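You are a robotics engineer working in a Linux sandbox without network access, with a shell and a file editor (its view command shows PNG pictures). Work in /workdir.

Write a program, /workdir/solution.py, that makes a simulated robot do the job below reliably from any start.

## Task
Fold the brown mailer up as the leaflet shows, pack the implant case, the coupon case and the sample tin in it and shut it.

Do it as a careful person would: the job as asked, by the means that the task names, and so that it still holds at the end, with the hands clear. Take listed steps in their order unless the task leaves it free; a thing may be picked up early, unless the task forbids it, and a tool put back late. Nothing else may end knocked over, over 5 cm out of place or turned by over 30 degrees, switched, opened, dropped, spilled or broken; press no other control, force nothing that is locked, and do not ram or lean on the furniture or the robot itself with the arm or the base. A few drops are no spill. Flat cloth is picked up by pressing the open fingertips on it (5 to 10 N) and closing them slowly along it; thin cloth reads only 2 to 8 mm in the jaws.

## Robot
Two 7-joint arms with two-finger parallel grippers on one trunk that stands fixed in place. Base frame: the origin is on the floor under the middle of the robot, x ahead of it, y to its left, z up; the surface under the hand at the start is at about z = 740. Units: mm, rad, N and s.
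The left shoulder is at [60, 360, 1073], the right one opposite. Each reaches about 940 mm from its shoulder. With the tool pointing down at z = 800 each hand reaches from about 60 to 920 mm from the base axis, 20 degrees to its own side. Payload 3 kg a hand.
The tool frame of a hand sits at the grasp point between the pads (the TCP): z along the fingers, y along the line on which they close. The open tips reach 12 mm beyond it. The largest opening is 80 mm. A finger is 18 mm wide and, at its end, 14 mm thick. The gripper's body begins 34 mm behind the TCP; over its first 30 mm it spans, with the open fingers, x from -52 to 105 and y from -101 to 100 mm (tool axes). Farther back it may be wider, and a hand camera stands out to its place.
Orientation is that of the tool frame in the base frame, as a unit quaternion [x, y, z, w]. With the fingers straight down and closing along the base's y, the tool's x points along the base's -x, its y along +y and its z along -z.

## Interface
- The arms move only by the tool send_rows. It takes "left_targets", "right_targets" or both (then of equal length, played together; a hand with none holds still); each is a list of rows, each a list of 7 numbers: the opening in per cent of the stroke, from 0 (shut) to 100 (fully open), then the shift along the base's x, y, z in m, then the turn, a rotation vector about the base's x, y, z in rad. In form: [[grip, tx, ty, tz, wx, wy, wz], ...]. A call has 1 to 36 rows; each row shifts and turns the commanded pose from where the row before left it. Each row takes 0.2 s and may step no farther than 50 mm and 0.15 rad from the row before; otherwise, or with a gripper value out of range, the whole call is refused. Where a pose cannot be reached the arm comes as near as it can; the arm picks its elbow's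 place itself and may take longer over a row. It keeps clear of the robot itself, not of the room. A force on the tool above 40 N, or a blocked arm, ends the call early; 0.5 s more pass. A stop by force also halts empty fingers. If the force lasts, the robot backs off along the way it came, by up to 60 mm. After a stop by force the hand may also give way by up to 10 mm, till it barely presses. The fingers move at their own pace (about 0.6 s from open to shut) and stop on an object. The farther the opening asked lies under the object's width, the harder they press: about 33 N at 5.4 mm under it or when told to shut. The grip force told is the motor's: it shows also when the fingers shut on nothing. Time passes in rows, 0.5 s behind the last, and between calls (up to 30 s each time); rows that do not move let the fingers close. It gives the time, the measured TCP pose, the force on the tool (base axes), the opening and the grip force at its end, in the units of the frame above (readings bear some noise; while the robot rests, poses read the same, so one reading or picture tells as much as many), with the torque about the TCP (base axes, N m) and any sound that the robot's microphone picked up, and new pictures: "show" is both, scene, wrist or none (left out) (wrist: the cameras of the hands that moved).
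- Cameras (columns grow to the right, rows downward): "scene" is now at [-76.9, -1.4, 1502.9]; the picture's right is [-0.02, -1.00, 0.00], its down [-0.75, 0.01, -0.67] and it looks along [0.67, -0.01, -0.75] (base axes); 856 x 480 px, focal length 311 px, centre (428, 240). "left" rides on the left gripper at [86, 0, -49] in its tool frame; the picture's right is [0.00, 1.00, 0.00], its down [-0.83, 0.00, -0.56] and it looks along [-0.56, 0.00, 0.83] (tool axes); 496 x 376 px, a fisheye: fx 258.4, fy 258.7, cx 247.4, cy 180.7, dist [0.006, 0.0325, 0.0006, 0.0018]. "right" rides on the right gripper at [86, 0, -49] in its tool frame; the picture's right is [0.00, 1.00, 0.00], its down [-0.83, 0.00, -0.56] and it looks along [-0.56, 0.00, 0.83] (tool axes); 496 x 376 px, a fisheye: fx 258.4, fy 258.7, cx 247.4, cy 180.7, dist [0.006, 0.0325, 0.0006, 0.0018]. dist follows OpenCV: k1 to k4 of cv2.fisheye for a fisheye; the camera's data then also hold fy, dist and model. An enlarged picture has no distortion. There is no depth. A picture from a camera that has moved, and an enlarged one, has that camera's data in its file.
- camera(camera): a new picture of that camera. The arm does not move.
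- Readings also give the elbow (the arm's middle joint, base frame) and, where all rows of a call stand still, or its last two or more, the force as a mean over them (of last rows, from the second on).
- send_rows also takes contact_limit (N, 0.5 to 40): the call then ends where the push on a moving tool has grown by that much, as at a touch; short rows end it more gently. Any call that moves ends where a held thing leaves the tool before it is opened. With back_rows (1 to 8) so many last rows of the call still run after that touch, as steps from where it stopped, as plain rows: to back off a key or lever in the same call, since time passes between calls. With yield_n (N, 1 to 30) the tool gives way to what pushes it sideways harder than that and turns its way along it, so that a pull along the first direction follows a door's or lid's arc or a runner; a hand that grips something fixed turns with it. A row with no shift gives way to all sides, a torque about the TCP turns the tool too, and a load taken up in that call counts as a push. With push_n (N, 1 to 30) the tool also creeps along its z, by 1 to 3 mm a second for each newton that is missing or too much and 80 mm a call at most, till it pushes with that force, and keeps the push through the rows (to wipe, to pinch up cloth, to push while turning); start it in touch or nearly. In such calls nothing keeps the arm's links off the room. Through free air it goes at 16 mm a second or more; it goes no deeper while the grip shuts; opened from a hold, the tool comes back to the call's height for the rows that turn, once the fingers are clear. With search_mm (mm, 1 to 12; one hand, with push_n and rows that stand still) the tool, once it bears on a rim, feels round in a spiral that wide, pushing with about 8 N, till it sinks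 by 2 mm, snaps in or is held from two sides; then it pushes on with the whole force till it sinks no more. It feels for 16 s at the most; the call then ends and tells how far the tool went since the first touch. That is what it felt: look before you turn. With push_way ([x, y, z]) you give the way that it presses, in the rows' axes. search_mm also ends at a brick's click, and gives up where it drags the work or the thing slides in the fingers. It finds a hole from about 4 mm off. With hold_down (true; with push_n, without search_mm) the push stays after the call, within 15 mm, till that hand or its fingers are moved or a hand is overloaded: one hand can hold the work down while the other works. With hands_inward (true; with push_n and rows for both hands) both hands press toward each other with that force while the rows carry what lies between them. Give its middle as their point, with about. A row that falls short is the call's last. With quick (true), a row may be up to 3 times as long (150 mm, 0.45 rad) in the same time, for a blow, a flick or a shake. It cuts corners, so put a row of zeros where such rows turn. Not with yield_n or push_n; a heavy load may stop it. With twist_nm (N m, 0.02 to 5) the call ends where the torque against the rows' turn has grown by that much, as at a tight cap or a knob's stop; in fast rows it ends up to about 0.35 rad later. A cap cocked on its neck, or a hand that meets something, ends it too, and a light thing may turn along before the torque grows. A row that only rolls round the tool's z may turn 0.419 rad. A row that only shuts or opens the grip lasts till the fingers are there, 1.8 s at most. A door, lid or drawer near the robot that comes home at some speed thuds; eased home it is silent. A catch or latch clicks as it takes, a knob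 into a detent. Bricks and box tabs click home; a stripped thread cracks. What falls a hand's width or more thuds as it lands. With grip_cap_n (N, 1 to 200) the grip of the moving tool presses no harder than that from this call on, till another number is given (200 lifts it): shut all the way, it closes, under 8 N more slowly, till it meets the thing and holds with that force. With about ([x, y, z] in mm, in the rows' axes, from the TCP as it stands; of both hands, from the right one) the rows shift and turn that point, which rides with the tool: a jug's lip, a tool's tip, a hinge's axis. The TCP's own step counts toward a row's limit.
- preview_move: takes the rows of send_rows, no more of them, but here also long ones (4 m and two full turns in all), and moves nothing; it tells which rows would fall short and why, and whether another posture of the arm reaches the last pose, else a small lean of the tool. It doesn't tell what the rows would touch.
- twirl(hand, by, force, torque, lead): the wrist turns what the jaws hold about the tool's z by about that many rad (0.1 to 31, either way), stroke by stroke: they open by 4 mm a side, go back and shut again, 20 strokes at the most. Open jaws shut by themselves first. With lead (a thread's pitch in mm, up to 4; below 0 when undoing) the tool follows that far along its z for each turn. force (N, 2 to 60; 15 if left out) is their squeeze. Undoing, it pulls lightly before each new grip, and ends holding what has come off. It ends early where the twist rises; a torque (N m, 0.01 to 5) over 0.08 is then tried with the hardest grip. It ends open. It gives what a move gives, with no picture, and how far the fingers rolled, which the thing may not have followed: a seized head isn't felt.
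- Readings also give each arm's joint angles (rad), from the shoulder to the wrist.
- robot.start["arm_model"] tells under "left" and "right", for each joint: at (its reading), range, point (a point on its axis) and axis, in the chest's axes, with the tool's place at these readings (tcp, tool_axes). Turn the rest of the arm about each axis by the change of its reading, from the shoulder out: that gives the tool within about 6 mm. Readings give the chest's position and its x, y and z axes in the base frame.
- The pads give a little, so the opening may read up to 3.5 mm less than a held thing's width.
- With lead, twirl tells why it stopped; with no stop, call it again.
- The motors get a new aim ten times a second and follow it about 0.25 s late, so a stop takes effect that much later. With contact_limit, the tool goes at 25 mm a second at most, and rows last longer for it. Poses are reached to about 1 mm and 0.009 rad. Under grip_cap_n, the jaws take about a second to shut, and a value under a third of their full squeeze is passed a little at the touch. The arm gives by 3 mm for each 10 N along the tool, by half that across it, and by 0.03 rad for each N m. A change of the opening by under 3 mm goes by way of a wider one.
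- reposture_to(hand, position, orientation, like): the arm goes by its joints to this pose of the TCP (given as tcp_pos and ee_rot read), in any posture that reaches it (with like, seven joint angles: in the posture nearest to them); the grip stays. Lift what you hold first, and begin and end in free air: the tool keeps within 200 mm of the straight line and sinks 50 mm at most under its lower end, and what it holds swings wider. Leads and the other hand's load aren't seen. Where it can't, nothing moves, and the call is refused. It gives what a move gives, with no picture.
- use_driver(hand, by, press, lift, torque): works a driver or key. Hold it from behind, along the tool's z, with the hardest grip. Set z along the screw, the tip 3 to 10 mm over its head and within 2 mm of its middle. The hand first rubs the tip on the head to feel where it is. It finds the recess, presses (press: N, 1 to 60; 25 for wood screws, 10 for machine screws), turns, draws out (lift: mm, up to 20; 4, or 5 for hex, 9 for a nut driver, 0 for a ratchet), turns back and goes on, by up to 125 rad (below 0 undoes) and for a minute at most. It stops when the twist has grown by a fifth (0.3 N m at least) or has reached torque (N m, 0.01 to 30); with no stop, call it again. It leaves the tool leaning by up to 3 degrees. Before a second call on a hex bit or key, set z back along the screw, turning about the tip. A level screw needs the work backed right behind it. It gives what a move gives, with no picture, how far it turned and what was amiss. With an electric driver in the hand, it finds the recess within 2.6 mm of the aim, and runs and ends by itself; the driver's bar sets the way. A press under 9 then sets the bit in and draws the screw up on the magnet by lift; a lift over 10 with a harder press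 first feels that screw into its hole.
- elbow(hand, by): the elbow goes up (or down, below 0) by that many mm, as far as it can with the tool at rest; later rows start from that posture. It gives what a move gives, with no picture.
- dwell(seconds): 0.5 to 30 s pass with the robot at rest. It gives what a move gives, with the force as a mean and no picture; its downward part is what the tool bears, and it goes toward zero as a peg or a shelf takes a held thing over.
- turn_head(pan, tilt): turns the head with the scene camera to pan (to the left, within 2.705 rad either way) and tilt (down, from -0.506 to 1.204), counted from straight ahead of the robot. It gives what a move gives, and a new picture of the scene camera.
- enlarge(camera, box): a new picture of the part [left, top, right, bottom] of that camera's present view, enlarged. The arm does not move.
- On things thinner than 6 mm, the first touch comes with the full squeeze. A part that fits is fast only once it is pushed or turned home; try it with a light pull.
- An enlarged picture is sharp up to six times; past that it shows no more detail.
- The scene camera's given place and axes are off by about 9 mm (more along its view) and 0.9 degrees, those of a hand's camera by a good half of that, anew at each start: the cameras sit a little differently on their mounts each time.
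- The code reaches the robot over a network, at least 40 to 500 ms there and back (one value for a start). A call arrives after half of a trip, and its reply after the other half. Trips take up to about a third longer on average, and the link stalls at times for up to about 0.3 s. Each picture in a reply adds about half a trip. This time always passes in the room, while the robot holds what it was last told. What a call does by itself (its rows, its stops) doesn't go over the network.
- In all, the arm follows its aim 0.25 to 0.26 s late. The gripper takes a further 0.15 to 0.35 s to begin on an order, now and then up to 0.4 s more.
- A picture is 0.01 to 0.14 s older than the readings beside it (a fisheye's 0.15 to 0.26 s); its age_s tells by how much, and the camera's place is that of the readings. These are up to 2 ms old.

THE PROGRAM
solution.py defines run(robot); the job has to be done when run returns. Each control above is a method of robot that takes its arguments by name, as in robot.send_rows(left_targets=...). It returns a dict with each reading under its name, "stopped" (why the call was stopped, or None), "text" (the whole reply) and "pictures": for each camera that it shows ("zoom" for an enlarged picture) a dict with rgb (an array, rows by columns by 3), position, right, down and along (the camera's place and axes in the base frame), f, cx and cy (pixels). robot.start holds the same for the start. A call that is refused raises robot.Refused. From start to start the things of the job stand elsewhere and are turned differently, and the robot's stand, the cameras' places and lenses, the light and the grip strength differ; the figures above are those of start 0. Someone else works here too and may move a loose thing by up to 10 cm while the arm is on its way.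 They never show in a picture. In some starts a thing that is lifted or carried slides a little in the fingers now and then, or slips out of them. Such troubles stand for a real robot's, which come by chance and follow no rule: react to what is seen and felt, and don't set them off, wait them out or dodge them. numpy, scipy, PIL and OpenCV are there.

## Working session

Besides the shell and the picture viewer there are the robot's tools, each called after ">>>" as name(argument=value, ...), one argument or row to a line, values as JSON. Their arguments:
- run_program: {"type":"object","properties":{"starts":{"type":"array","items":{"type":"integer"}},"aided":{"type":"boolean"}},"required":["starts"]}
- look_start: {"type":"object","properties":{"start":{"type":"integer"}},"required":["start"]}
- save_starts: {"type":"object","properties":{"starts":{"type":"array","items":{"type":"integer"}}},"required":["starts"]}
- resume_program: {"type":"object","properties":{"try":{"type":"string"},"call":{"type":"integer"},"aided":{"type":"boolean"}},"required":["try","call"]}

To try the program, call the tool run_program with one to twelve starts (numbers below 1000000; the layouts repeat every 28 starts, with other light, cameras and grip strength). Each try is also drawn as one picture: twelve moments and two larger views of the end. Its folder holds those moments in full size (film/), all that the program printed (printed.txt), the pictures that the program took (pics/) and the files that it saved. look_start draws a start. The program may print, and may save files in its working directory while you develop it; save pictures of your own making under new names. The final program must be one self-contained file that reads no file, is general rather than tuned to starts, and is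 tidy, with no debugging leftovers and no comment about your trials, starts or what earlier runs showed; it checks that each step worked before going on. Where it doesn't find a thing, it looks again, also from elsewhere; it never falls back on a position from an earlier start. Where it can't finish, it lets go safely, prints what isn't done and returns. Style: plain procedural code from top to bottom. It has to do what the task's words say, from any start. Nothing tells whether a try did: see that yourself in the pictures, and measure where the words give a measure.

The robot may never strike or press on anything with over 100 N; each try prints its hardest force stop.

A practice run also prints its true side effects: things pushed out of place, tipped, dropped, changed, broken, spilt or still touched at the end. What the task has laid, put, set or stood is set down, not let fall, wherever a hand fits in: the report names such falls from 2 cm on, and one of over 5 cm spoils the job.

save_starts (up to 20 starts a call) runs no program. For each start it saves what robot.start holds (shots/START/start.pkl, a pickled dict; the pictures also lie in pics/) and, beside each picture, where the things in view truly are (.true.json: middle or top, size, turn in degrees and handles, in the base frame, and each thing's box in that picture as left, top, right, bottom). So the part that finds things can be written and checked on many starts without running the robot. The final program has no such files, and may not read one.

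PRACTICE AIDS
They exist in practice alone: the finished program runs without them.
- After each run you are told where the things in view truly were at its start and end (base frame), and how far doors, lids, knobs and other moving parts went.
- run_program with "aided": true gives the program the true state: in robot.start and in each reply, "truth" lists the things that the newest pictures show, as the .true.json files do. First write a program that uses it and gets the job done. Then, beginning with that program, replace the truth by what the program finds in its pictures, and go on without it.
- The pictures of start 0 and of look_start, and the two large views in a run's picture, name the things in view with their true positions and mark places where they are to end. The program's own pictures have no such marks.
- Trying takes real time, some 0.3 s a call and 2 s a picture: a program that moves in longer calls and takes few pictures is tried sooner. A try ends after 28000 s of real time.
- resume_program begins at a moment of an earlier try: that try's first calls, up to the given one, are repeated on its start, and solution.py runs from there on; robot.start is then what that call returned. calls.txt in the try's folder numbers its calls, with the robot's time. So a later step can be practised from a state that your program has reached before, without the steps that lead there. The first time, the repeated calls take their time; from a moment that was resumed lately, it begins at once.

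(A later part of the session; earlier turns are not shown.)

```bash
cd /workdir; W=230 ./lg 101_start3 21 | head -70; echo; W=230 ./lg 101_start12 21 | head -60
```

```text
== step 21 shut the lid call 359 real 839
 SPY variant 2 0 (104, 112) /workdir/runs/101_start3
 share 0.79/359 at 494 4 -93 err u-0 v0.9 yaw0.1 eFL=89/90 eBL=89/90 oL=90/90 tL=95/94 iL=85/85 eFR=89/82 oR=90/90 tR=94/94 iR=85/85
#362 pinch_lid:1227 |l [-75.5 119.3 115.3] F[-0.8 0.2 0.1] w79.5 |r [407.1 -42.3 247.5] F[-0.1 -0.8 0.6] w60.2
#363 pinch_lid:1228 |l [-75.5 119.5 116.2] F[0.2 -1. 1.9] w2.5 |r [407.1 -42.3 247.5] F[-0.3 -0. -0.5] w60.2
#364 shut_lid:1586 |l [-75.5 54.7 150.2] F[2.2 -1.7 13.3] w2.5 |r [407.2 -42.4 247.6] F[0.8 -0.9 -0.3] w60.2
#366 stroke_wing:1523 |l [-75.5 54.9 150.2] F[1.7 -0.7 12.7] w2.5 |r [120.6 116.8 129.9] F[-0.1 -0.4 -0.1] w56.5
#367 stroke_wing:1524 |l [-76.2 55. 150.3] F[-0.5 -1.5 12.7] w2.5 |r [79.2 56.9 130.4] F[2.5 1.1 -0.1] w56.4
 SPY stroke_wing ('right',) -> None box[-2.8 -3.3] yaw-2 wR=102.2(z860) wL=2.5(z860) Lid=1.8(z861) T=0.7(z941)
#369 clamp_wing:1531 |l [-76.5 55.5 150.2] F[-0.3 0.4 11.2] w2.5 |r [58.7 53.3 130.4] F[3.2 -1.4 0.1] w5
#370 release_lid:1233 |l [-76.5 55.6 150. ] F[0.8 -0.1 0.5] w47.8 |r [58. 53.7 130.2] F[-0.1 -0.4 -0.1] w4.8
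#371 release_lid:1234 |l [-152.1 55.2 210.5] F[-1.2 -0.3 -0.3] w47.8 |r [58.3 53.5 130.2] F[1. -0.8 0.1] w4.8
#374 stroke_wing:1523 |l [-120.6 116.5 129.6] F[0.1 0.6 -0.5] w55.6 |r [58.2 53.6 130.2] F[-0.7 -0.6 1.7] w4.8
#375 stroke_wing:1524 |l [-78.4 55.7 130.3] F[-2.2 -0. -0.8] w55.5 |r [59. 53.5 130.4] F[2.5 -1.9 -0.4] w5
 SPY stroke_wing ('left',) -> None box[-2. 0.8] yaw-1 wR=172(z860) wL=106.7(z860) Lid=1.8(z860) T=0.7(z941)
#377 shut_lid:1593 |l [-78.9 28.5 124.8] F[-1.9 0.5 -0.2] w55.6 |r [58.1 25.6 123. ] F[0.7 1.3 2.8] w4.9
#378 leave_wing:1538 |l [-189.3 26.8 124.2] F[0.4 -0.4 0.4] w55.6 |r [57.7 25.6 122.9] F[-0.2 0.8 3.5] w4.9
 SPY leave_wing ('left', 78) -> None box[-3.1 2.7] yaw-2 wR=172(z853) Lid=29.7(z855) T=0.7(z926) wL=86(z842) B=87.9(z776)
#382 bend_tuck:1557 repost |l [-8.5 12.9 264.3] F[-1.1 -1.9 2.9] w55.7 |r [72.9 34.9 121.9] F[0.3 2.9 5.8] w4.8 > ['stopped (left hand): the force on the tool passed its limit at 56 N (the readings are from after the stop); the co
#383 bend_tuck:1557 |l [-6.8 20. 259.5] F[-1. -0.8 4. ] w43.9 |r [76.5 40.7 120.2] F[1.7 4.7 9.5] w4.8 > ['stopped in row 6 (left hand): the force on the tool passed its limit at 50 N (the readings are from after the stop); the co
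 !! a move was stopped: stopped in row 6 (left hand): the force on the tool passed its limit at 50 N (the readings are from after the stop); the commanded pose is now the measured one
 share 0.20/263 at 494 4 -93 err u-15.5 v9.1 yaw-2.9 eFL=89/90 eBL=89/90 wL=61/0 oL=90/90 tL=94/94 iL=85/85 eFR=89/82 wR=104/0 oR=90/90 tR=93/94 iR=87/85

== step 21 shut the lid call 410 real 812
 SPY variant 2 0 (104, 112) /workdir/runs/101_start12
 share 0.78/362 at 500 5 -89 err u-0.5 v-1.8 yaw-0.6 eFL=89/81 eBL=89/83 oL=90/90 tL=88/94 iL=91/85 eFR=89/81 oR=90/90 tR=89/94 iR=90/85
#413 pinch_lid:1227 |l [-75.5 126.4 112.5] F[-0.1 0.2 -2.2] w79.7 |r [404.7 -73.8 248.6] F[-0. -0.7 0.5] w60.4
#414 pinch_lid:1228 |l [-75.4 126. 113.7] F[0. 0.5 2.1] w2.8 |r [404.8 -73.8 248.5] F[-0.6 -0.4 0. ] w60.4
#415 shut_lid:1586 |l [-75.6 56.1 152.7] F[-0.8 -1.2 20. ] w2.8 |r [404.8 -74. 248.6] F[-0.4 0.2 0.5] w60.4
#417 stroke_wing:1523 |l [-75.5 56.2 152.7] F[0.1 -1. 19.8] w2.8 |r [121.1 117.2 130.1] F[0.4 0.1 -0.4] w56.5
#418 stroke_wing:1524 |l [-75.5 56.1 152.7] F[-1.4 -1.4 19.3] w2.8 |r [79.8 57.7 130.3] F[3.1 1.1 0.8] w56.2
 SPY stroke_wing ('right',) -> None box[-3.6 -5.7] yaw-4 wR=104.5(z860) wL=3(z860) Lid=3(z860) T=0.7(z941) B=86.2(z776)
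#420 clamp_wing:1531 |l [-76. 56.7 152.6] F[-0.8 -0.8 18.7] w2.8 |r [58.2 53. 130.2] F[1.7 0.5 0.4] w5.1
#421 release_lid:1233 |l [-76.5 56.2 153. ] F[-0.1 0.2 -0.6] w47.8 |r [58.1 53.1 130.3] F[0.1 -0.7 0. ] w5
#422 release_lid:1234 |l [-151.5 55.3 211.6] F[0.6 0.3 -0.5] w47.8 |r [58. 53.1 130.3] F[0.2 0.1 -0.6] w5
#425 stroke_wing:1523 |l [-120.9 117.8 129.8] F[-0.7 0.4 0.2] w55.6 |r [57.9 53.2 130.3] F[-0.6 0.4 1. ] w5
#426 stroke_wing:1524 |l [-78.8 56.5 130.7] F[-2.1 -0.9 0.8] w55.6 |r [58.7 53.1 130.3] F[3.3 -1.2 1. ] w5.2
 SPY stroke_wing ('left',) -> None box[-0.5 -1.8] yaw-1 wR=172(z860) wL=104.4(z860) Lid=3.6(z860) T=0.7(z941)
#428 shut_lid:1593 |l [-79.1 28.5 124.9] F[-1.4 0.2 -0.6] w55.6 |r [57.7 25.7 122.9] F[0.1 1. 2.8] w5.3
#429 leave_wing:1538 |l [-187.8 27.6 124.1] F[0.5 -0.6 0. ] w55.6 |r [57.7 25.5 122.8] F[1.8 -0.4 2.6] w5.3
 SPY leave_wing ('left', 78) -> None box[-1.5 0.3] yaw-2 wR=172(z852) Lid=31.6(z855) T=0.7(z926) B=85.7(z776) wL=86.2(z842)
#433 bend_tuck:1557 |l [-5.5 38.2 220.4] F[-0.4 -0.6 0. ] w44 |r [57.8 25.2 122.6] F[0.7 -2.3 5.1] w5.3
#434 bend_tuck:1558 |l [-4.6 -5.4 140.9] F[-1. -2.3 3.1] w46.6 |r [58. 25.7 121.8] F[-0.3 1. -0.5] w5.3
 SPY bend_tuck () -> None box[-1.5 1.3] yaw-3 T=99.8(z878) wR=172(z852) Lid=33.4(z854) wL=86.6(z841) B=85.6(z776)
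#436 shut_lid:1596 |l [-4.4 -5.7 140.5] F[-0.7 -2. 2. ] w46.3 |r [58. 25.5 121.9] F[0.4 0.2 -0.7] w55.6
#437 leave_wing:1538 |l [-4.6 -5.6 140.5] F[-1.1 -1.7 2.1] w46.3 |r [167. 26.9 123.2] F[-0.8 0.7 0.6] w55.6
 SPY leave_wing ('right', 58) -> None box[-1.5 2.3] yaw-2 T=98.9(z877) Lid=34.2(z854) wR=103.4(z841) wL=86.7(z841) F=83.3(z775) B=85.6(z776)
#441 shut_lid:1599 |l [-5.9 -15.9 94.1] F[-0.4 -1.8 2.2] w47.2 |r [404.3 -74.5 247.3] F[0.4 -0. 0.1] w55.6
#442 shut_lid:1601 |l [-4.9 -33.2 80. ] F[-2.1 -0.2 8.8] w48 |r [404.3 -74.7 247.4] F[0.3 0.9 0. ] w55.6
 SPY before press box[-2.3 15.3] yaw0 T=37.4(z802) Lid=84(z815) F=83.5(z775) wR=103.2(z790) wL=89(z789) B=91.1(z776)
#444 press_lid:1568 |l [-4.6 -33.4 76.6] F[-3.2 -2.9 13. ] w47.6 |r [404.2 -74.8 247.4] F[0. 0. 0.6] w55.6
#445 press_lid:1569 dwell |l [-4.5 -33.2 75.8] F[-3.4 -3.3 11.3] w47.6 |r [404.3 -74.8 247.4] F[0. 0. 0.9] w55.6
 share 0.96/220 at 516 8 -89 err u-0.5 v-1.2 yaw0.2 eFL=89/81 eBL=90/83 wL=88/90 oL=90/90 tL=88/94 iL=92/85 eFR=89/82 wR=103/93 oR=90/91 tR=89/94 iR=91/85
#452 press_lid:1572 |l [-229.2 1.6 119.1] F[-0.3 -0.1 -0.3] w80 |r [406.1 -91.8 247.2] F[0.2 0.1 0.1] w55.6
 SPY pressed, seen 172.4 share (np.float64(0.6118143459915611), 237) box[-0.5 -1.2] yaw0 wL=88.5(z818) wR=103.2(z819)
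#456 press_lid:1768 dwell |l [-393.6 -80.9 247.6] F[0.1 0.5 -0.6] w80 |r [405.9 -91.8 247.2] F[0.9 -0.3 -0.1] w55.6
 SPY later box[-0.5 -1.2] yaw0 wL=88.5(z818) wR=103.2(z819)
```

```bash
cd /workdir; for s in 1 8 11 2 4 5 7 10; do echo "#### $s"; W=170 ./lg 101_start$s/ 21 2>/dev/null | head -0; sed -n '/^== step 21/,$p' runs/101_start$s/log.txt | grep -e share -e pinch_lid -e 'shut_lid' -e stroke_wing | head -8 | sed -e 's/ t=[0-9]*//' -e 's/  */ /g' -e 's/\[ /[/g' | cut -c1-170; done
```

```text
#### 1
 share 0.75/358 at 489 4 -91 err u-0.7 v-0.2 yaw-0.3 eFL=89/90 eBL=89/92 oL=90/90 tL=94/94 iL=85/85 eFR=89/82 oR=90/90 tR=94/94 iR=85/85
#403 pinch_lid:1227 repost |l [-159.7 185.5 235.3] F[-1.4 -0.6 0.2] w63.7 |r [404.6 -53.5 248.4] F[-0. 0.3 0.2] w60.5
#404 pinch_lid:1227 |l [-78. 127. 112.2] F[0. -0.5 -0.4] w79.8 |r [404.7 -53.4 248.3] F[0.1 0.1 0.9] w60.5
#405 pinch_lid:1228 |l [-77.8 126.2 113.2] F[-0.1 -1. 2.7] w2.6 |r [404.8 -53.5 248.3] F[-0.1 0.3 0. ] w60.5
#406 shut_lid:1586 |l [-77.4 56.3 150.8] F[0.7 -1.4 17.2] w2.6 |r [404.8 -53.8 248.4] F[0.1 0.4 0.1] w60.5
#407 stroke_wing:1523 repost |l [-77.4 56.4 150.8] F[0. -0.9 16.1] w2.6 |r [175.1 117.2 237.5] F[0.2 0.3 -0.2] w60.5
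#408 stroke_wing:1523 |l [-77.4 56.6 150.7] F[1.6 1.1 15.2] w2.6 |r [117.5 116.9 129.5] F[0.3 -0.7 -0.6] w55.3
#409 stroke_wing:1524 |l [-80.7 56.8 150.5] F[-7.8 -1.2 14.7] w4.4 |r [84.9 56.9 131. ] F[14.9 -0.3 2.2] w55.0
#### 8
 share 0.76/344 at 495 -0 -91 err u-0.1 v-0.2 yaw-0.1 eFL=89/90 oL=90/90 tL=90/94 iL=90/85 eFR=89/90 eBR=89/93 oR=90/90 tR=90/94 iR=90/85
#395 pinch_lid:1227 repost |l [-159.3 188.3 236.5] F[0.6 0. -0.3] w63.7 |r [400.9 -58.8 247.9] F[-1. -0.1 0.3] w60.2
#396 pinch_lid:1227 |l [-76.4 128.8 110.5] F[-0.4 0.3 -0.7] w79.7 |r [400.9 -58.9 247.9] F[-0.5 0.1 0.4] w60.2
#397 pinch_lid:1228 |l [-76.4 128.5 111.1] F[0.6 -0.9 2.4] w2.7 |r [401. -58.9 247.9] F[-0.6 -0.2 1.3] w60.2
#398 shut_lid:1586 |l [-76.2 55.6 150.5] F[2.6 1.3 9.7] w2.6 |r [401.1 -58.9 247.9] F[-1. -0.1 -0.6] w60.2
#399 stroke_wing:1523 repost |l [-76.4 55.5 150.5] F[1.7 0.3 10.5] w2.6 |r [175.4 117.2 236.9] F[0.8 0.2 0.8] w60.2
#400 stroke_wing:1523 |l [-76.4 55.5 150.4] F[2.3 0.6 10. ] w2.6 |r [120.1 117.2 129.9] F[0.1 0.5 -1. ] w56.0
#401 stroke_wing:1524 |l [-80.4 55.8 150.4] F[-7.7 -0.6 9.7] w4.7 |r [83.5 57.5 130.2] F[11.5 -0. 0.2] w55.2
#### 11
 share 0.82/349 at 501 -5 -86 err u-0.9 v-1.7 yaw-0.4 eFL=89/83 oL=90/90 tL=94/94 iL=85/85 eFR=89/90 eBR=89/91 oR=90/90 tR=94/94 iR=85/85
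#421 pinch_lid:1227 repost |l [-160.3 187.1 235.6] F[-0.9 0.8 -0.6] w63.7 |r [388.2 -100.4 247.8] F[-0.3 0.5 -0.2] w60.5
#422 pinch_lid:1227 |l [-77.5 127.3 111.2] F[-0.1 0.3 -0.5] w79.7 |r [388.3 -100.6 247.7] F[0.6 0.5 -0.6] w60.5
#423 pinch_lid:1228 |l [-77.7 127.4 111.6] F[0.8 -0.9 2.4] w2.6 |r [388.3 -100.6 247.7] F[0.9 1. 0.3] w60.5
#424 shut_lid:1586 |l [-76.5 54.6 151.5] F[-2.9 -0.7 14.3] w2.6 |r [388.2 -100.7 247.8] F[0.4 0.3 -0.6] w60.5
#425 stroke_wing:1523 repost |l [-76.3 54.5 151.3] F[-2.4 -0.7 13.7] w2.6 |r [175.2 116.6 237. ] F[0.2 -0.1 0.4] w60.5
#426 stroke_wing:1523 |l [-76.3 54.5 151.3] F[-1. 0.1 14.2] w2.6 |r [120.2 118. 132.1] F[-0.9 0.4 1.4] w56.6
#427 stroke_wing:1524 |l [-81. 55.7 151.4] F[-9.8 0.4 13.4] w4.0 |r [86.2 57.5 131. ] F[15.9 -1. 1.4] w55.9
#### 2
 share 0.74/347 at 498 12 -91 err u1.0 v-0.7 yaw0.2 eFL=89/90 eBL=89/90 oL=90/90 tL=94/94 iL=85/85 eFR=89/90 oR=90/90 tR=94/94 iR=85/85
#383 pinch_lid:1227 repost |l [-160.4 185.1 235.4] F[0.6 0.4 0. ] w63.4 |r [413. -58.8 247.4] F[0.4 0.4 0.4] w60.1
#384 pinch_lid:1227 |l [-75.9 126.4 110.8] F[0.2 0.8 0.2] w79.7 |r [412.9 -59. 247.5] F[-0.8 -0.3 0.9] w60.1
#385 pinch_lid:1228 |l [-76.1 126.1 112.2] F[-0.6 -0.1 3.7] w2.7 |r [413. -59.1 247.5] F[-0.9 -0.4 -0.4] w60.1
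#386 shut_lid:1586 |l [-75.9 55.7 150.9] F[1.8 0.4 9. ] w2.7 |r [413. -59.1 247.5] F[0.3 0.4 0. ] w60.1
#388 stroke_wing:1523 repost |l [-76. 55.5 150.9] F[1.3 0.8 9. ] w2.7 |r [175. 117.2 237.4] F[0.2 0. -0.6] w60.1
#389 stroke_wing:1523 |l [-76. 55.5 150.9] F[2.8 -0. 8.6] w2.7 |r [119.4 117.6 131. ] F[-0.1 0.3 0.3] w56.5
#390 stroke_wing:1524 |l [-77.2 55.2 150.7] F[-2.2 -0.8 9.3] w2.7 |r [79.8 57.6 131.1] F[4.3 1.3 -0.3] w56.4
#### 4
 share 0.78/357 at 502 2 -88 err u-0.9 v-0.8 yaw0.3 eFL=89/90 eBL=89/90 oL=90/90 tL=94/94 iL=85/85 eFR=89/81 oR=90/90 tR=94/94 iR=85/85
#385 pinch_lid:1227 repost |l [-160. 178.4 236. ] F[-1.4 -0.3 -0.6] w63.3 |r [399.7 -82.9 247.7] F[-0.4 -0.1 -0.6] w60.5
#386 pinch_lid:1227 |l [-76.3 118.8 112.7] F[-0.1 0.3 0.2] w79.5 |r [399.8 -83. 247.8] F[0.5 -0.4 0.9] w60.5
#387 pinch_lid:1228 |l [-76.5 118.7 114.4] F[0.2 -0.3 3.1] w2.5 |r [399.8 -83.1 247.8] F[0.1 -0. 0.4] w60.5
#388 shut_lid:1586 |l [-76.2 54.3 149.8] F[0.6 -0.9 6.5] w2.5 |r [399.8 -83.1 247.7] F[-0.8 -0.5 -0.5] w60.5
#389 stroke_wing:1523 repost |l [-76.2 54.2 149.7] F[0.7 0.3 7. ] w2.5 |r [174.5 117.4 236.7] F[-0.2 -0.2 -0.5] w60.5
#390 stroke_wing:1523 |l [-76.3 54.1 149.7] F[1.6 -0.4 8.8] w2.5 |r [120.2 117.7 131.7] F[0.1 -0.4 -0.2] w56.3
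#391 stroke_wing:1524 |l [-77.4 54.6 149.7] F[-1.3 -0.6 6.8] w2.5 |r [80.3 57.9 129.8] F[4.1 1.4 0. ] w56.2
#### 5
 share 0.73/358 at 499 6 -93 err u0.5 v-0.2 yaw-0.4 eFL=89/90 eBL=89/90 oL=90/90 tL=95/94 iL=85/85 eFR=89/82 oR=90/90 tR=95/94 iR=85/85
#393 pinch_lid:1227 repost |l [-159.7 179.9 235.3] F[0.3 0.7 0.6] w63.8 |r [409.4 -51. 247.9] F[1.2 -0.8 0.3] w60.2
#394 pinch_lid:1227 |l [-75.8 121.9 115.4] F[-0.2 -0.3 0.9] w80.0 |r [409.4 -51.1 247.9] F[0.5 0.8 0.1] w60.2
#395 pinch_lid:1228 |l [-75.4 121.7 115.5] F[-0.4 0.1 2.6] w2.7 |r [409.5 -51.1 247.8] F[-0.5 1.1 -0.4] w60.2
#396 shut_lid:1586 |l [-76.2 55.4 150.3] F[-0.7 -0.8 9.1] w2.7 |r [409.4 -51.1 247.9] F[-0. 0.3 -0.1] w60.2
#397 stroke_wing:1523 repost |l [-76.1 55.3 150.3] F[-0.8 -0.5 12. ] w2.7 |r [174.6 117.5 236.5] F[0.1 -0.3 -0.3] w60.2
#398 stroke_wing:1523 |l [-76.1 55.4 150.3] F[-0.6 0.3 10.7] w2.7 |r [120.2 118. 131.1] F[0.5 0. -0.4] w56.1
#399 stroke_wing:1524 |l [-76.1 55.3 150.3] F[-0.7 -0.1 8.9] w2.7 |r [79.1 56.3 130.5] F[3.1 0.8 0.9] w56.1
#### 7
 share 0.82/355 at 499 12 -91 err u0.5 v-0.1 yaw-0.4 eFL=89/81 eBL=89/83 oL=90/90 tL=93/94 iL=87/85 eFR=89/90 oR=90/90 tR=93/94 iR=86/85
#382 pinch_lid:1227 repost |l [-159.6 177.3 236. ] F[0. -0.3 -0.6] w63.8 |r [411.8 -64.4 247.9] F[0.5 -0.3 -0.3] w60.2
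#383 pinch_lid:1227 |l [-73.9 119.8 114.4] F[-0.2 -0.4 0. ] w79.9 |r [411.8 -64.4 247.9] F[-0.8 0.4 0.6] w60.2
#384 pinch_lid:1228 |l [-73.5 119.4 115.4] F[0.3 -1.8 3.3] w2.7 |r [412.1 -64.5 247.9] F[1.2 0.1 -0.5] w60.2
#385 shut_lid:1586 |l [-74.6 55.1 149.8] F[0.6 -2.2 10. ] w2.7 |r [412.2 -64.7 247.9] F[-0.2 -0.3 -0.1] w60.2
#386 stroke_wing:1523 repost |l [-74.6 55.2 149.8] F[1.6 -1.1 9.8] w2.7 |r [174.6 117.4 237.6] F[-0.2 -0.1 -0.1] w60.2
#387 stroke_wing:1523 |l [-74.7 55.2 149.8] F[1.9 -0.6 9.8] w2.7 |r [121. 116.6 129.3] F[-0.3 -0.4 0. ] w56.4
#388 stroke_wing:1524 |l [-75.6 55.4 150. ] F[-1.4 -2. 9.6] w2.7 |r [78.2 57.4 130.8] F[2.6 1.6 -1.6] w56.1
#### 10
 share 0.80/354 at 492 3 -88 err u-0.4 v0.4 yaw-0.8 eFL=89/90 eBL=89/84 oL=90/90 tL=94/94 iL=85/85 eFR=89/90 oR=90/90 tR=94/94 iR=85/85
#412 pinch_lid:1227 repost |l [-160.5 185.3 235.7] F[-0.9 0.5 -0.9] w63.6 |r [400.5 -74.5 248. ] F[-0.1 0.5 0.4] w60.4
#413 pinch_lid:1227 |l [-75.7 124.4 112.1] F[-0.4 0.8 -0.9] w79.7 |r [400.4 -74.2 248. ] F[0.9 -0.8 -0.5] w60.4
#414 pinch_lid:1228 |l [-75.7 124.4 112.6] F[-0.8 -1.2 1.9] w2.6 |r [400.4 -74.2 247.9] F[-0.2 0.1 -0.9] w60.4
#415 shut_lid:1586 |l [-75.9 54.5 149.4] F[-1.2 1.9 7. ] w2.6 |r [400.5 -74.3 248. ] F[-0.2 0. -0.2] w60.4
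#416 stroke_wing:1523 repost |l [-76.1 54.4 149.3] F[-0.2 -0.3 8. ] w2.6 |r [175.2 117.2 236.8] F[-0.4 0.2 -0.2] w60.4
#417 stroke_wing:1523 |l [-76.1 54.4 149.3] F[0.6 -1.1 9.5] w2.6 |r [119.8 116.9 131. ] F[-0.6 0.1 -0.2] w56.4
#418 stroke_wing:1524 |l [-76.6 53.9 149.4] F[-1.8 -0.5 8.2] w2.6 |r [79.4 57. 130.3] F[4.1 0.8 -0.6] w55.7
```

```bash
cd /workdir; for s in 4 5 6 7 8 9 12 13; do echo "#### $s"; sed -n '/^== step 21/,$p' runs/098_start$s/log.txt | grep -e share -e pinch_lid -e 'shut_lid' -e pinch_wing | sed -e 's/ t=[0-9]*//' -e 's/  */ /g' -e 's/\[ /[/g' | cut -c1-130 | sed -n '4p;6p;10,13p'; done
```

```text
#### 4
#374 pinch_lid:1183 |l [-75.6 121.6 113.6] F[-1. -1.1 3.5] w2.7 |r [404.1 -69.3 248. ] F[-0.7 -0.5 -0.3] w60.3
#376 pinch_wing:1448 repost |l [-75.5 57.2 150.5] F[0.3 0.2 11.5] w2.7 |r [175.3 117.2 236.9] F[0.2 -0. 0.5] w60.3
#383 pinch_wing:1448 |l [-121.5 116.8 130.5] F[0.1 0.5 -0.1] w56.1 |r [58.1 53.6 131.5] F[-0.6 0.3 0.4] w5.0
#384 pinch_wing:1450 |l [-58.4 52.3 130.6] F[-1.1 2.6 -0.1] w11.9 |r [57.6 52.8 131.6] F[1. -0.4 4.3] w5.1
#393 shut_lid:1501 |l [-4.6 -16.8 95.8] F[2. 0.4 2.2] w44.3 |r [404. -69.8 248.1] F[-0.1 0.1 0.5] w49.9
#394 shut_lid:1502 |l [-5.7 -32.2 77.6] F[0.5 -0. 2.1] w47.7 |r [404. -69.9 248.1] F[-0. -0.2 -0.5] w49.9
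#### 5
#388 pinch_lid:1183 |l [-75.5 124.6 114.4] F[-0.6 -0.2 2.9] w2.7 |r [411.9 -73.4 247.8] F[1. 0.5 -0.3] w60.2
#391 pinch_wing:1448 repost |l [-75.6 55.9 150.5] F[1.1 -0.1 12.7] w2.7 |r [174.3 117.1 236.9] F[0.3 0.1 0.5] w60.2
#398 pinch_wing:1448 |l [-119.6 116.5 130.6] F[-0.1 0.3 0. ] w56.2 |r [57.8 53.9 131.2] F[-1.1 -0.2 -1. ] w5.0
#399 pinch_wing:1450 |l [-58.5 51.8 130.2] F[-1.9 3.7 -0.8] w10.8 |r [57.6 52.7 131.2] F[1.6 -3.5 -0.1] w5.1
#408 shut_lid:1501 |l [-4.7 -15.9 94.2] F[-0.4 -0.3 1.2] w44.9 |r [411.3 -73.9 247.6] F[0.1 0.2 0.6] w50.1
#409 shut_lid:1502 |l [-4.6 -32.8 77.1] F[0.6 0.8 1.5] w47.5 |r [411.3 -73.8 247.6] F[0.9 -0.2 0.3] w50.1
#### 6
#### 7
#369 pinch_lid:1183 |l [-76.3 121.1 114.6] F[-0.2 -1.2 1.8] w2.6 |r [414. -66.3 248.1] F[0.2 -0.8 -0.2] w60.0
#371 pinch_wing:1448 repost |l [-76. 55.8 149.8] F[-0. -0.7 11.6] w2.6 |r [175.3 117.4 237.5] F[-0.6 -0.4 0.2] w60.0
#378 pinch_wing:1448 |l [-119.6 116.8 130.8] F[0. 0.1 -0.1] w56.0 |r [57.9 54. 130.7] F[-1.1 0.2 0. ] w5.1
#379 pinch_wing:1450 |l [-59.2 52.3 130.1] F[-2. 2.2 -0.6] w11.0 |r [58. 52.5 130.6] F[0.1 -3.6 -0.4] w5.1
#388 shut_lid:1501 |l [-5.2 -16.7 94.5] F[0.7 -0. 2.2] w46.0 |r [413.8 -66.1 247.5] F[0.6 0.4 0. ] w49.6
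#389 shut_lid:1502 |l [-5.8 -33.8 76.7] F[-0.2 -1.8 3.4] w48.5 |r [413.9 -66.2 247.6] F[-0.8 0.2 0.5] w49.6
#### 8
#370 pinch_lid:1183 |l [-75.7 124.9 112. ] F[-0.4 -0.8 2.5] w2.7 |r [397.9 -64.1 247.3] F[-0.6 -0.7 0.7] w60.0
#372 pinch_wing:1448 repost |l [-76.4 55.2 149.6] F[1.6 0.8 7.6] w2.7 |r [175. 117.6 237.1] F[0.3 0.8 1.1] w60.0
#379 pinch_wing:1448 |l [-120.9 117.5 130.9] F[-0.6 -0.1 -0.5] w55.8 |r [58. 53.5 129.6] F[-0.7 0.1 -0.3] w4.7
#380 pinch_wing:1450 |l [-58.2 51. 130.4] F[0.3 0.8 0.1] w12.3 |r [58.3 53.4 129.6] F[0.4 -1. -0.3] w4.8
#389 shut_lid:1501 |l [-5.4 -16.9 95.3] F[-0.4 0.7 3. ] w44.6 |r [397.9 -63.8 247.3] F[-0. 0.1 0.8] w50.3
#390 shut_lid:1502 |l [-5.2 -33.2 78. ] F[-0.7 0.5 2.8] w47.7 |r [397.9 -63.9 247.3] F[-1. 0.6 -0.6] w50.3
#### 9
#381 pinch_lid:1183 |l [-76.2 123.9 114.4] F[-0.2 -0.4 1.4] w2.6 |r [409.2 -66. 248.1] F[0.3 -0.7 0.3] w60.0
#383 pinch_wing:1448 repost |l [-76.3 55.4 152. ] F[0.8 0.2 13.6] w2.4 |r [174.6 117. 236.3] F[1. 0.3 0.4] w60.0
#390 pinch_wing:1448 |l [-120.7 117.2 128.9] F[0.8 -0.2 0.2] w55.9 |r [58.3 53.6 129.4] F[-0.7 -0.7 0.3] w4.7
#391 pinch_wing:1450 |l [-58.7 51.1 130.9] F[-2.3 3. -0.8] w10.1 |r [58.1 52.3 129.4] F[1.2 -3.1 0.2] w4.8
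#400 shut_lid:1501 |l [-6.2 -15.7 94.8] F[0.2 0.3 2.3] w45.0 |r [409.6 -66.3 248.2] F[0.3 -0.9 -0.7] w49.6
#401 shut_lid:1502 |l [-5.7 -32.8 78.3] F[0.4 -0. 2.5] w47.5 |r [409.6 -66.4 248.2] F[1.1 -0.3 -0.4] w49.6
#### 12
#398 pinch_lid:1183 |l [-75.2 124.3 113.2] F[0.1 -1.4 2.5] w2.5 |r [401.6 -78.2 247.3] F[-0. -0.6 0.5] w60.5
#400 pinch_wing:1448 repost |l [-75.9 55.2 151.3] F[0.2 -0.9 16.7] w2.5 |r [175.3 117.4 237.2] F[0. 0. 0.2] w60.5
#407 pinch_wing:1448 |l [-120.7 117.8 130.5] F[-1. -0.1 0.1] w55.7 |r [58.5 53.7 130.6] F[-1.4 0.5 -0.2] w4.6
#408 pinch_wing:1450 |l [-58.7 52.2 130.4] F[-1.9 2.4 -0.4] w9.9 |r [58.4 53.3 130.6] F[-0.2 -2.7 -0.4] w4.8
#417 shut_lid:1501 |l [-5.4 -16.7 95.4] F[1.2 -1.1 2.3] w46.0 |r [401.7 -78.3 247.5] F[0.8 0.3 -0.1] w49.4
#418 shut_lid:1502 |l [-4.8 -33.1 78.1] F[-0.5 -0.2 2.5] w48.2 |r [401.7 -78.3 247.5] F[0.2 0.1 -0.2] w49.4
#### 13
#350 pinch_lid:1183 |l [-75.3 122.8 115.1] F[1.6 -0.4 2.8] w2.6 |r [410.9 -55.9 247.7] F[1. -0.3 0.4] w60.0
#352 pinch_wing:1448 repost |l [-75.7 56.2 151.5] F[0.8 -1.8 14.4] w2.6 |r [175.1 116.9 237.2] F[-0.9 -0.3 0.4] w60.0
#359 pinch_wing:1448 |l [-118.9 117.4 129.9] F[0.6 0.3 0.2] w55.7 |r [58.2 53.6 129.8] F[-0.9 -0.7 0.6] w4.9
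#360 pinch_wing:1450 |l [-58.6 52. 131.1] F[-0.9 3.5 -0.7] w11.2 |r [57.9 52.5 129.8] F[-0. -2.9 0.2] w5.1
#369 shut_lid:1501 |l [-6.3 -16.8 93.6] F[0.1 -0.7 2.6] w48.9 |r [410.9 -55.7 247.6] F[0. -0.3 -0.2] w50.3
#370 shut_lid:1502 |l [-6.5 -32.4 78.1] F[-1.6 0.4 4.5] w47.9 |r [411. -55.8 247.6] F[0.7 -1.2 0.8] w50.3
```

```bash
cd /workdir; for s in 0 6 7; do echo "#### $s"; sed -n '/^== step 14/,/^== step 16/p' runs/101_start$s/log.txt | grep -v -e ' enlarg *$' -e ' rest:' | sed -n '/left wall/,$p' | grep -e share -e 'press_top' -e stand_side -e roll_side -e latch_side -e '!!' -e '==' | sed -n '/step 15/,$p' | sed -e 's/ t=[0-9]*//' -e 's/  */ /g' -e 's/\[ /[/g' | cut -c1-200 | head -24; sed -n '/^== step 14/,/^== step 15/p' runs/101_start$s/log.txt | grep share | tail -1; done
```

```text
#### 0
== step 15 lock the right wall call 268 real 593
#269 press_top:1442 repost |l [-83.8 0.2 229.7] F[0.3 -1. 0.4] w29.3 |r [401.1 -59.5 247.4] F[0.5 0.9 0.2] w27.6
#270 press_top:1442 |l [-83.8 0.8 79.7] F[-0.3 0.2 0.3] w48.5 |r [401.1 -59.5 247.4] F[-0.8 0.5 0.1] w27.6
#271 press_top:1443 |l [-83.7 0.8 76.1] F[0.9 -0.8 4.4] w48.6 |r [401.1 -59.6 247.4] F[0.1 0.5 -0.5] w27.6
#272 press_top:1443 |l [-83.7 0.9 76. ] F[-1.1 -2.9 10.4] w48.6 |r [401.1 -59.7 247.4] F[-0.6 -0.1 -0.6] w27.6
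#273 stand_side_wall:1370 repost |l [-83.7 1.1 76. ] F[0.3 -2.2 10.3] w48.6 |r [259.8 0.7 227.9] F[0.2 0.2 -0.6] w27.6
#274 stand_side_wall:1370 |l [-83.7 1. 76. ] F[-0.5 -1.7 10.1] w48.6 |r [260.2 0.4 52.1] F[0.9 -0.3 -0.1] w45.8
#275 stand_side_wall:1371 |l [-83.8 1.2 76. ] F[-0.9 -1.8 10.1] w48.6 |r [127.6 0.1 128.2] F[0.2 1. -0.6] w45.5
#276 roll_side_wall:1383 |l [-83.7 1.3 76. ] F[-0.4 -1. 9.8] w48.6 |r [75.5 0.4 75.1] F[-0.1 0.8 1.9] w45.6
#277 roll_side_wall:1384 |l [-83.5 1.9 76.1] F[-0.7 -1.8 3.2] w48.4 |r [75.2 1.2 55.8] F[-0.1 0.4 -0.3] w38.0 > ['stopped in row 6 (left hand): the force on the tool passed its limit at 40 N (the read
 !! a move was stopped: stopped in row 6 (left hand): the force on the tool passed its limit at 40 N (the readings are from after the stop); the commanded pose is now the measured one
     share 0.85/397 at 501 -1 -92 err u0.3 v-1.0 yaw0.6  eFL=89/90 oL=90/90 tL=85/81 iL=94/99 eFR=93/97 eBR=83/84 oR=36/37
#### 6
== step 15 lock the right wall call 289 real 630
#290 press_top:1442 repost |l [-84.1 0.7 229.1] F[0.6 0.3 0.6] w28.6 |r [399.6 -77. 247.8] F[0.3 0.7 -0.2] w27.7
#291 press_top:1442 |l [-85.1 0.4 79.6] F[0.7 -0.4 0.6] w48.3 |r [399.5 -77.1 247.9] F[-0. -0.2 0.2] w27.7
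#292 press_top:1443 |l [-84.9 1. 76.3] F[-0.4 -1.7 5. ] w48.2 |r [399.6 -77.2 247.9] F[-0.7 -0.5 0. ] w27.7
#293 press_top:1443 |l [-84.8 1. 76.2] F[0.4 -2.8 10. ] w48.2 |r [399.6 -77.3 248. ] F[-0.4 -0.7 -0.6] w27.7
#294 stand_side_wall:1370 repost |l [-84.8 1.2 76.3] F[0.2 -3.6 9.7] w48.2 |r [262. 0.1 227.9] F[0.4 -0. 0.4] w27.7
#295 stand_side_wall:1370 |l [-84.7 1.3 76.2] F[-0.7 -2.2 11.1] w48.2 |r [262.3 0.4 47.8] F[0.1 -0.2 0. ] w45.9
#296 stand_side_wall:1371 |l [-84.8 1.4 76.2] F[-0.8 -1.8 10.9] w48.3 |r [127. 0.2 128. ] F[0.7 0.2 -0.1] w45.7
#297 roll_side_wall:1383 |l [-84.9 1.5 76.2] F[-0.1 -1.4 9.4] w48.3 |r [75.2 0.3 74.2] F[0.9 -1.2 0.8] w45.4
#298 roll_side_wall:1384 |l [-84.9 1.5 76.2] F[-0.5 -1.9 9.4] w48.3 |r [81. -1. 31.7] F[-2.6 1.1 0.7] w30.2
#299 roll_side_wall:1385 |l [-85.2 0.5 75.3] F[-0.1 -0.1 0.6] w48.3 |r [81.1 -1. 32.3] F[-0.3 0.2 1. ] w29.7
#300 latch_side_wall:1395 |l [-85.2 0.6 74.8] F[-0.1 0.5 0.9] w48.3 |r [90.9 -0.6 39.4] F[0.8 -0. 0.3] w16.5
#301 latch_side_wall:1401 |l [-84.7 0.8 75.5] F[-0.8 -0.2 2.9] w48.3 |r [80.3 -0.8 31.2] F[0.5 -0.2 0.3] w29.2
#302 latch_side_wall:1395 |l [-84.8 0.5 75.1] F[-0.5 0.4 -0.1] w48.3 |r [91.9 -0.4 41.8] F[-0.5 -0.4 0.9] w13.5
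#303 latch_side_wall:1401 |l [-85.2 1.1 75.8] F[-0.6 -0.7 2. ] w48.4 |r [81.3 -1.6 34.1] F[-0.4 -0.5 -0.3] w29.2
#304 latch_side_wall:1395 |l [-84.8 0.9 75.8] F[-0.4 -0.3 3.5] w48.7 |r [90.8 -1.5 43.7] F[-1.5 -0.1 0.8] w11.9
#305 latch_side_wall:1401 |l [-85.1 1.1 75.7] F[-2.1 0.2 3.5] w48.7 |r [81.5 -1.3 36.1] F[0.3 0.5 -0.2] w28.9
#306 latch_side_wall:1404 |l [-84.6 1. 74.5] F[0.7 0.7 0.4] w48.7 |r [82.9 -2. 97.1] F[0.2 0.6 0. ] w29.1
 share 0.74/309 at 395 -37 -77 err u-1.7 v17.4 yaw0.2 tilt48 eFL=89/90 eBL=89/83 oL=90/90 tL=83/81 iL=97/99 eFR=89/52 eBR=81/86 oR=50/82 tR=54/92 iR=57/95
 !! the right wall is not locked
 share 0.84/322 at 398 -37 -77 err u-2.2 v15.1 yaw-0.0 tilt48 eFL=89/90 eBL=89/82 oL=90/89 tL=83/81 iL=97/99 eFR=89/53 eBR=81/87 oR=50/76 tR=54/88 iR=57/95
#317 press_top:1442 repost |l [-84.1 0.2 229.1] F[-0.2 -0.1 -1.1] w48.7 |r [361.7 -50.1 248. ] F[0.2 0.1 -0.4] w29.0
#318 press_top:1442 |l [-84.2 2.1 125.8] F[-0.8 -0.4 5.1] w48.1 |r [362. -50.3 248. ] F[0. 0. -0.7] w29.0 > ['stopped in row 7 (left hand): the force on the tool passed its limit at 47 N (the readings
 !! a move was stopped: stopped in row 7 (left hand): the force on the tool passed its limit at 47 N (the readings are from after the stop); the commanded pose is now the measured one
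     share 0.80/392 at 497 1 -88 err u-0.7 v-1.6 yaw-0.5  eFL=89/90 eBL=89/90 oL=90/90 tL=81/81 iL=99/99 eFR=93/97 oR=34/35
#### 7
== step 15 lock the right wall call 273 real 667
#274 press_top:1442 repost |l [-84. -0.1 229.1] F[0.3 0.3 0.1] w29.4 |r [403.1 -61. 248.1] F[0.2 -0.3 0.5] w27.3
#275 press_top:1442 |l [-83.9 0.6 81. ] F[0.1 -0.6 0.1] w48.3 |r [403. -61. 248.1] F[0.9 -0.7 -0.2] w27.3
#276 press_top:1443 |l [-83.9 0.1 76.3] F[-1.1 -0.4 3.6] w48.3 |r [403. -61. 248.1] F[0.4 1. 0.5] w27.3
#277 press_top:1443 |l [-83.9 0.1 76.2] F[0.5 -2.8 9.6] w48.3 |r [403. -61.2 248.1] F[-1.2 -0.6 0.3] w27.3
#278 stand_side_wall:1370 repost |l [-84. 0.2 76.2] F[0.4 -2. 10.3] w48.3 |r [258.3 0. 227.7] F[-0.4 0.2 -0.5] w27.3
#279 stand_side_wall:1370 |l [-83.9 0.3 76.2] F[-0.3 -1.6 10.7] w48.3 |r [259. 0.7 56. ] F[-0.1 -0.6 0. ] w45.5
#280 stand_side_wall:1371 |l [-84. 0.5 76.2] F[0.1 -1.2 10. ] w48.3 |r [127.5 0.4 127.9] F[0.6 -0.7 0.9] w45.3
#281 roll_side_wall:1383 |l [-84. 0.7 76.1] F[-0.5 -1.7 10.4] w48.3 |r [75.2 0.2 75.7] F[0.3 0.2 1.9] w45.3
#282 roll_side_wall:1384 |l [-83.9 0.7 76.2] F[-0.1 -1.1 10. ] w48.4 |r [80.9 0.2 32.2] F[1.2 0.6 3.1] w27.5
#283 roll_side_wall:1385 |l [-84. 0.1 76.3] F[0.2 0.5 0.3] w48.5 |r [81.4 -0.2 31.9] F[-1. -0.4 0.3] w29.8
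#284 latch_side_wall:1395 |l [-84. 0.2 76.6] F[0.1 -1.2 2.1] w48.5 |r [90.9 0.3 39.9] F[-0.1 0.2 -0.9] w9.3
#285 latch_side_wall:1398 |l [-84. 0.1 76.4] F[0.7 0.5 1.2] w48.5 |r [90.6 -0.4 34.5] F[-0.2 -0.1 0.2] w9.0
#286 latch_side_wall:1398 |l [-83.9 0.1 76.3] F[-0.2 -0.7 -0.1] w48.5 |r [90.5 -0.1 32.6] F[0.8 -2. 3. ] w9.0
#287 latch_side_wall:1398 |l [-83.8 0.1 76.4] F[0. -0.3 0.5] w48.5 |r [90.3 0. 32.6] F[2.5 -0.8 13.2] w9.4
#288 latch_side_wall:1398 |l [-83.9 -0. 76.5] F[0.3 -0.3 0.4] w48.5 |r [89.5 0.2 31.1] F[1.6 -4.8 20.4] w9.5 > ['heard: click']
#289 latch_side_wall:1401 |l [-83.7 0.1 76.1] F[0.2 -0.4 -0.4] w48.5 |r [80.9 -0.7 33. ] F[0.7 -0.1 -0.6] w29.5
#290 latch_side_wall:1404 |l [-83.7 0.1 76.1] F[-0.3 -0. 0. ] w48.5 |r [81.1 -0.3 98.1] F[-0.4 0.8 -0.6] w29.5
 share 0.83/357 at 498 11 -91 err u0.3 v-0.5 yaw-0.1 eFL=90/81 eBL=89/83 oL=90/90 tL=84/81 iL=95/99 eFR=89/90 oR=90/90 tR=82/81 iR=97/99
== step 16 seat the left wall call 297 real 705
     share 0.74/407 at 498 2 -91 err u1.0 v-0.1 yaw0.0  eFL=90/82 oL=90/91 tL=83/81 iL=96/99 eFR=94/97 eBR=84/85 oR=34/37 tR=7/0
```

```bash
cd /workdir; ls runs/101_start6 runs/101_start6/film; sed -n '/^#306/,/^#317/p' runs/101_start6/log.txt | cut -c1-200; grep -e '^#27[4-8] ' runs/101_start0/joints.txt; grep -e '^#29[6-9] ' runs/101_start6/joints.txt;  grep -e '^#28[0-3] ' runs/101_start7/joints.txt; sed -n '/^#277/,$p' runs/101_start0/log.txt | cut -c1-330
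```

```text
runs/101_start6:
calls.txt
film
film.png
joints.txt
log.txt
pics
printed.txt
solution.py
state_01.pkl
state_02.pkl
state_03.pkl
state_04.pkl
state_05.pkl
state_06.pkl
state_07.pkl
state_08.pkl
state_09.pkl
state_10.pkl
state_11.pkl
state_12.pkl
state_13.pkl
state_14.pkl
state_15.pkl
view_003.pkl
view_005.pkl
view_007.pkl
view_010.pkl
view_012.pkl
view_013.pkl
view_014.pkl
view_015.pkl
view_016.pkl
view_019.pkl
view_021.pkl
view_032.pkl
view_033.pkl
view_036.pkl
view_038.pkl
view_049.pkl
view_050.pkl
view_053.pkl
view_055.pkl
view_066.pkl
view_079.pkl
view_081.pkl
view_089.pkl
view_090.pkl
view_102.pkl
view_110.pkl
view_126.pkl
view_133.pkl
view_147.pkl
view_148.pkl
view_161.pkl
view_166.pkl
view_173.pkl
view_184.pkl
view_193.pkl
view_200.pkl
view_211.pkl
view_216.pkl
view_217.pkl
view_232.pkl
view_237.pkl
view_238.pkl
view_253.pkl
view_263.pkl
view_289.pkl
view_313.pkl
view_314.pkl
view_315.pkl
view_316.pkl
view_322.pkl
view_323.pkl
view_329.pkl
view_330.pkl

runs/101_start6/film:
00_0s.png
01_27s.png
02_62s.png
03_89s.png
04_115s.png
05_150s.png
06_219s.png
07_276s.png
08_344s.png
09_429s.png
10_587s.png
11_668s.png
#306 t=632 latch_side_wall:1404  |l [-84.6   1.   74.5] F[0.7 0.7 0.4] w48.7 |r [82.9 -2.  97.1] F[0.2 0.6 0. ] w29.1
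#307 t=633 let_go:443  |l [-84.9   1.1  74.8] F[-0.9 -0.3  0.3] w48.7 |r [ 81.7  -1.9 110.5] F[ 0.3 -0.4 -0.1] w29.1
#308 t=634 rise:382  |l [-84.9   1.3  74.6] F[ 0.7 -0.  -0.9] w48.7 |r [ 80.2  -1.9 227.1] F[-0.2  0.4 -1.1] w29.0
#309 t=637 rest:451 repost |l [-84.7   1.   74.7] F[-0.5  0.3  0.5] w48.7 |r [399.9 -77.6 247.9] F[-0.2  0.4  0.4] w29.0
#310 t=638 let_go:443  |l [-84.6   0.6  87. ] F[-1.3  0.6  0.7] w48.7 |r [399.8 -77.1 247.8] F[-0.2  0.1 -0.5] w29.0
#311 t=639 rise:382  |l [-84.8   2.3 228.1] F[-0.7  0.4 -0.3] w48.7 |r [399.7 -76.8 247.9] F[0.3 0.8 0.1] w29.0
#312 t=643 rest:451 repost |l [-400.2  -55.8  248. ] F[ 0.1 -0.8  0.5] w48.7 |r [399.6 -77.  248. ] F[0.4 0.3 0.1] w29.0
#313 t=643 look:681 enlarg 
#314 t=643 look:681 enlarg 
     share 0.74/309 at 395 -37 -77 err u-1.7 v17.4 yaw0.2 tilt48 eFL=89/90 eBL=89/83 oL=90/90 tL=83/81 iL=97/99 eFR=89/52 eBR=81/86 oR=50/82 tR=54/92 iR=57/95
  !! the right wall is not locked
#315 t=643 look:681 enlarg 
#316 t=643 look:681 enlarg 
     share 0.84/322 at 398 -37 -77 err u-2.2 v15.1 yaw-0.0 tilt48 eFL=89/90 eBL=89/82 oL=90/89 tL=83/81 iL=97/99 eFR=89/53 eBR=81/87 oR=50/76 tR=54/88 iR=57/95
#317 t=648 press_top:1442 repost |l [-84.1   0.2 229.1] F[-0.2 -0.1 -1.1] w48.7 |r [361.7 -50.1 248. ] F[ 0.2  0.1 -0.4] w29.0
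#274 stand_side_wall room 201 L [17, 21, 13, 135, 61, 23, -119] R [12, 16, 1, 147, -1, 17, 15]
#275 stand_side_wall room 105 L [17, 21, 13, 135, 61, 23, -119] R [22, 10, 6, 138, -2, 32, 31]
#276 roll_side_wall room 61 L [17, 21, 13, 134, 61, 23, -119] R [26, 21, 6, 133, -5, 27, 38]
#277 roll_side_wall room 66 L [17, 21, 13, 134, 61, 23, -119] R [26, 24, 6, 132, -5, 25, 38]
#278 let_go room 62 L [17, 21, 13, 134, 61, 23, -119] R [26, 22, 6, 132, -5, 26, 38]
#296 stand_side_wall room 100 L [25, 19, 6, 136, 68, 24, -121] R [22, 10, 6, 138, -2, 32, 28]
#297 roll_side_wall room 60 L [25, 19, 6, 136, 68, 24, -121] R [27, 21, 6, 132, -5, 27, 35]
#298 roll_side_wall room 74 L [25, 19, 6, 136, 68, 24, -121] R [27, 27, 5, 132, -6, 21, 35]
#299 roll_side_wall room 72 L [25, 19, 6, 136, 68, 23, -121] R [27, 27, 5, 132, -6, 21, 35]
#280 stand_side_wall room 104 L [23, 20, 7, 135, 64, 25, -121] R [23, 10, 5, 138, -2, 32, 31]
#281 roll_side_wall room 60 L [23, 20, 7, 135, 64, 24, -121] R [27, 21, 6, 133, -5, 27, 38]
#282 roll_side_wall room 71 L [23, 20, 7, 135, 65, 24, -121] R [27, 27, 5, 132, -6, 21, 38]
#283 roll_side_wall room 73 L [23, 20, 7, 135, 64, 24, -121] R [27, 27, 5, 132, -6, 21, 38]
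#277 t=592 roll_side_wall:1384  |l [-83.5   1.9  76.1] F[-0.7 -1.8  3.2] w48.4 |r [75.2  1.2 55.8] F[-0.1  0.4 -0.3] w38.0 > ['stopped in row 6 (left hand): the force on the tool passed its limit at 40 N (the readings are from after the stop); the commanded pose is now the mea']
  !! a move was stopped: stopped in row 6 (left hand): the force on the tool passed its limit at 40 N (the readings are from after the stop); the commanded pose is now the measured one
#278 t=593 let_go:443  |l [-83.8   1.8  76.1] F[-0.3  0.3  0.4] w48.4 |r [74.8  0.9 68.4] F[0.1 0.9 0. ] w30.0
#279 t=595 rise:382  |l [-83.8   1.2  76. ] F[ 0.3 -1.3 -0.9] w48.4 |r [ 76.    1.7 123.9] F[ 0.6 -1.1  1.1] w29.1 > ['stopped in row 4 (right hand): the held thing left the tool; the commanded pose is now the measured one']
#280 send_rows REFUSED row 1 steps farther than a row can; nothing moved
#281 t=597 rest:451 repost |l [-83.7   1.9  76.2] F[ 0.6  1.1 -0.5] w48.4 |r [401.3 -59.7 247.9] F[ 0.2 -0.8  0.5] w29.1
#282 t=598 let_go:443  |l [-84.1   1.8  88.7] F[ 0.3  0.1 -0.1] w48.4 |r [401.4 -59.5 247.9] F[-0.   0.5 -1. ] w29.1
#283 t=600 rise:382  |l [-84.9   1.7 233. ] F[-1.1  0.4  0.4] w48.4 |r [401.2 -59.8 248. ] F[ 0.1  0.3 -0.7] w29.1
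#284 t=604 rest:451 repost |l [-398.5  -81.3  247.7] F[ 0.6 -0.1  0.5] w48.4 |r [401.2 -59.6 247.9] F[-0.3  0.4  0.6] w29.1
```

```bash
cd /workdir; grep -H -e "passed its limit" -e 'blocked' runs/09[2-9]*/log.txt runs/10*/log.txt | grep -v '!!' | sed -e 's/runs.//' -e 's/.log.txt//' -e 's/ t=[0-9]*//' -e 's/|l .* > / /' -e 's/the force on the tool passed its limit//' -e 's/(the read.*//' | cut -c1-150; echo; grep -H '!!' runs/098*/log.txt runs/101*/log.txt | sed -e 's/runs.//' -e 's/.log.txt//' | cut -c1-110 | grep -v 'was stopped'
```

```text
095_start3:#260 roll_side_wall:1306   ['stopped in row 6 (left hand):  at 40 N 
095_start3:#276 roll_side_wall:1306   ['stopped in row 5 (left hand):  at 40 N 
095_start3:#293 roll_side_wall:1306   ['stopped in row 6 (right hand):  at 40 N 
095_start4:#188 sweep_ear:1220   ['stopped in row 10 (right hand):  at 40 N 
101_start0:#277 roll_side_wall:1384   ['stopped in row 6 (left hand):  at 40 N 
101_start11:#443 bend_tuck:1558   ['stopped in row 15 (left hand):  at 55 N 
101_start2:#433 pinch_lid:1227   ['stopped in row 8 (left hand):  at 58 N 
101_start2:#440 pinch_lid:1227   ['stopped in row 8 (left hand):  at 40 N 
101_start3:#382 bend_tuck:1557 repost  ['stopped (left hand):  at 56 N 
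101_start3:#383 bend_tuck:1557   ['stopped in row 6 (left hand):  at 50 N 
101_start4:#431 pinch_lid:1227   ['stopped in row 8 (left hand):  at 57 N 
101_start4:#438 pinch_lid:1227   ['stopped in row 8 (left hand):  at 66 N 
101_start5:#441 pinch_lid:1227   ['stopped in row 8 (left hand):  at 95 N 
101_start5:#448 pinch_lid:1227   ['stopped in row 8 (left hand):  at 124 N 
101_start5:#449 let_go:443   ['stopped in row 1 (left hand):  at 53 N 
101_start6:#318 press_top:1442   ['stopped in row 7 (left hand):  at 47 N 
101_start6:#325 press_top:1442   ['stopped in row 7 (left hand):  at 63 N 
101_start8:#417 bend_tuck:1558   ['stopped in row 15 (left hand):  at 46 N 

098_start10:  !! the hand did not get hold of the coupon case
098_start12:  !! a pose was out of reach
098_start12:  !! a pose was out of reach
098_start2:  !! a pose was out of reach
098_start2:  !! a pose was out of reach
098_start2:  !! a pose was out of reach
098_start2:  !! a pose was out of reach
098_start3:  !! the hand did not get hold of the implant case
098_start4:  !! a pose was out of reach
098_start4:  !! a pose was out of reach
098_start6:  !! there is no free place for the implant case
098_start6:  !! there is no free place for the implant case
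098_start6:  !! there is no free place for the implant case
098_start6:  !! there is no free place for the implant case
098_start9:  !! a pose was out of reach
098_start9:  !! a pose was out of reach
098_start9:  !! a pose was out of reach
098_start9:  !! a pose was out of reach
098_start9:  !! a pose was out of reach
101_start1:  !! a pose was out of reach
101_start1:  !! a pose was out of reach
101_start1:  !! a pose was out of reach
101_start1:  !! a pose was out of reach
101_start12:  !! a pose was out of reach
101_start12:  !! a pose was out of reach
101_start12:  !! a pose was out of reach
101_start12:  !! a pose was out of reach
101_start2:  !! a pose was out of reach
101_start2:  !! a pose was out of reach
101_start2:  !! a pose was out of reach
101_start2:  !! a pose was out of reach
101_start2:  !! the lid is not shut
101_start4:  !! a pose was out of reach
101_start4:  !! a pose was out of reach
101_start4:  !! a pose was out of reach
101_start4:  !! the mailer is hidden
101_start5:  !! the lid is not shut
101_start6:  !! the right wall is not locked
101_start8:  !! the lid is not in the fingers
101_start8:  !! the lid is not in the fingers
101_start8:  !! the lid is not in the fingers
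```

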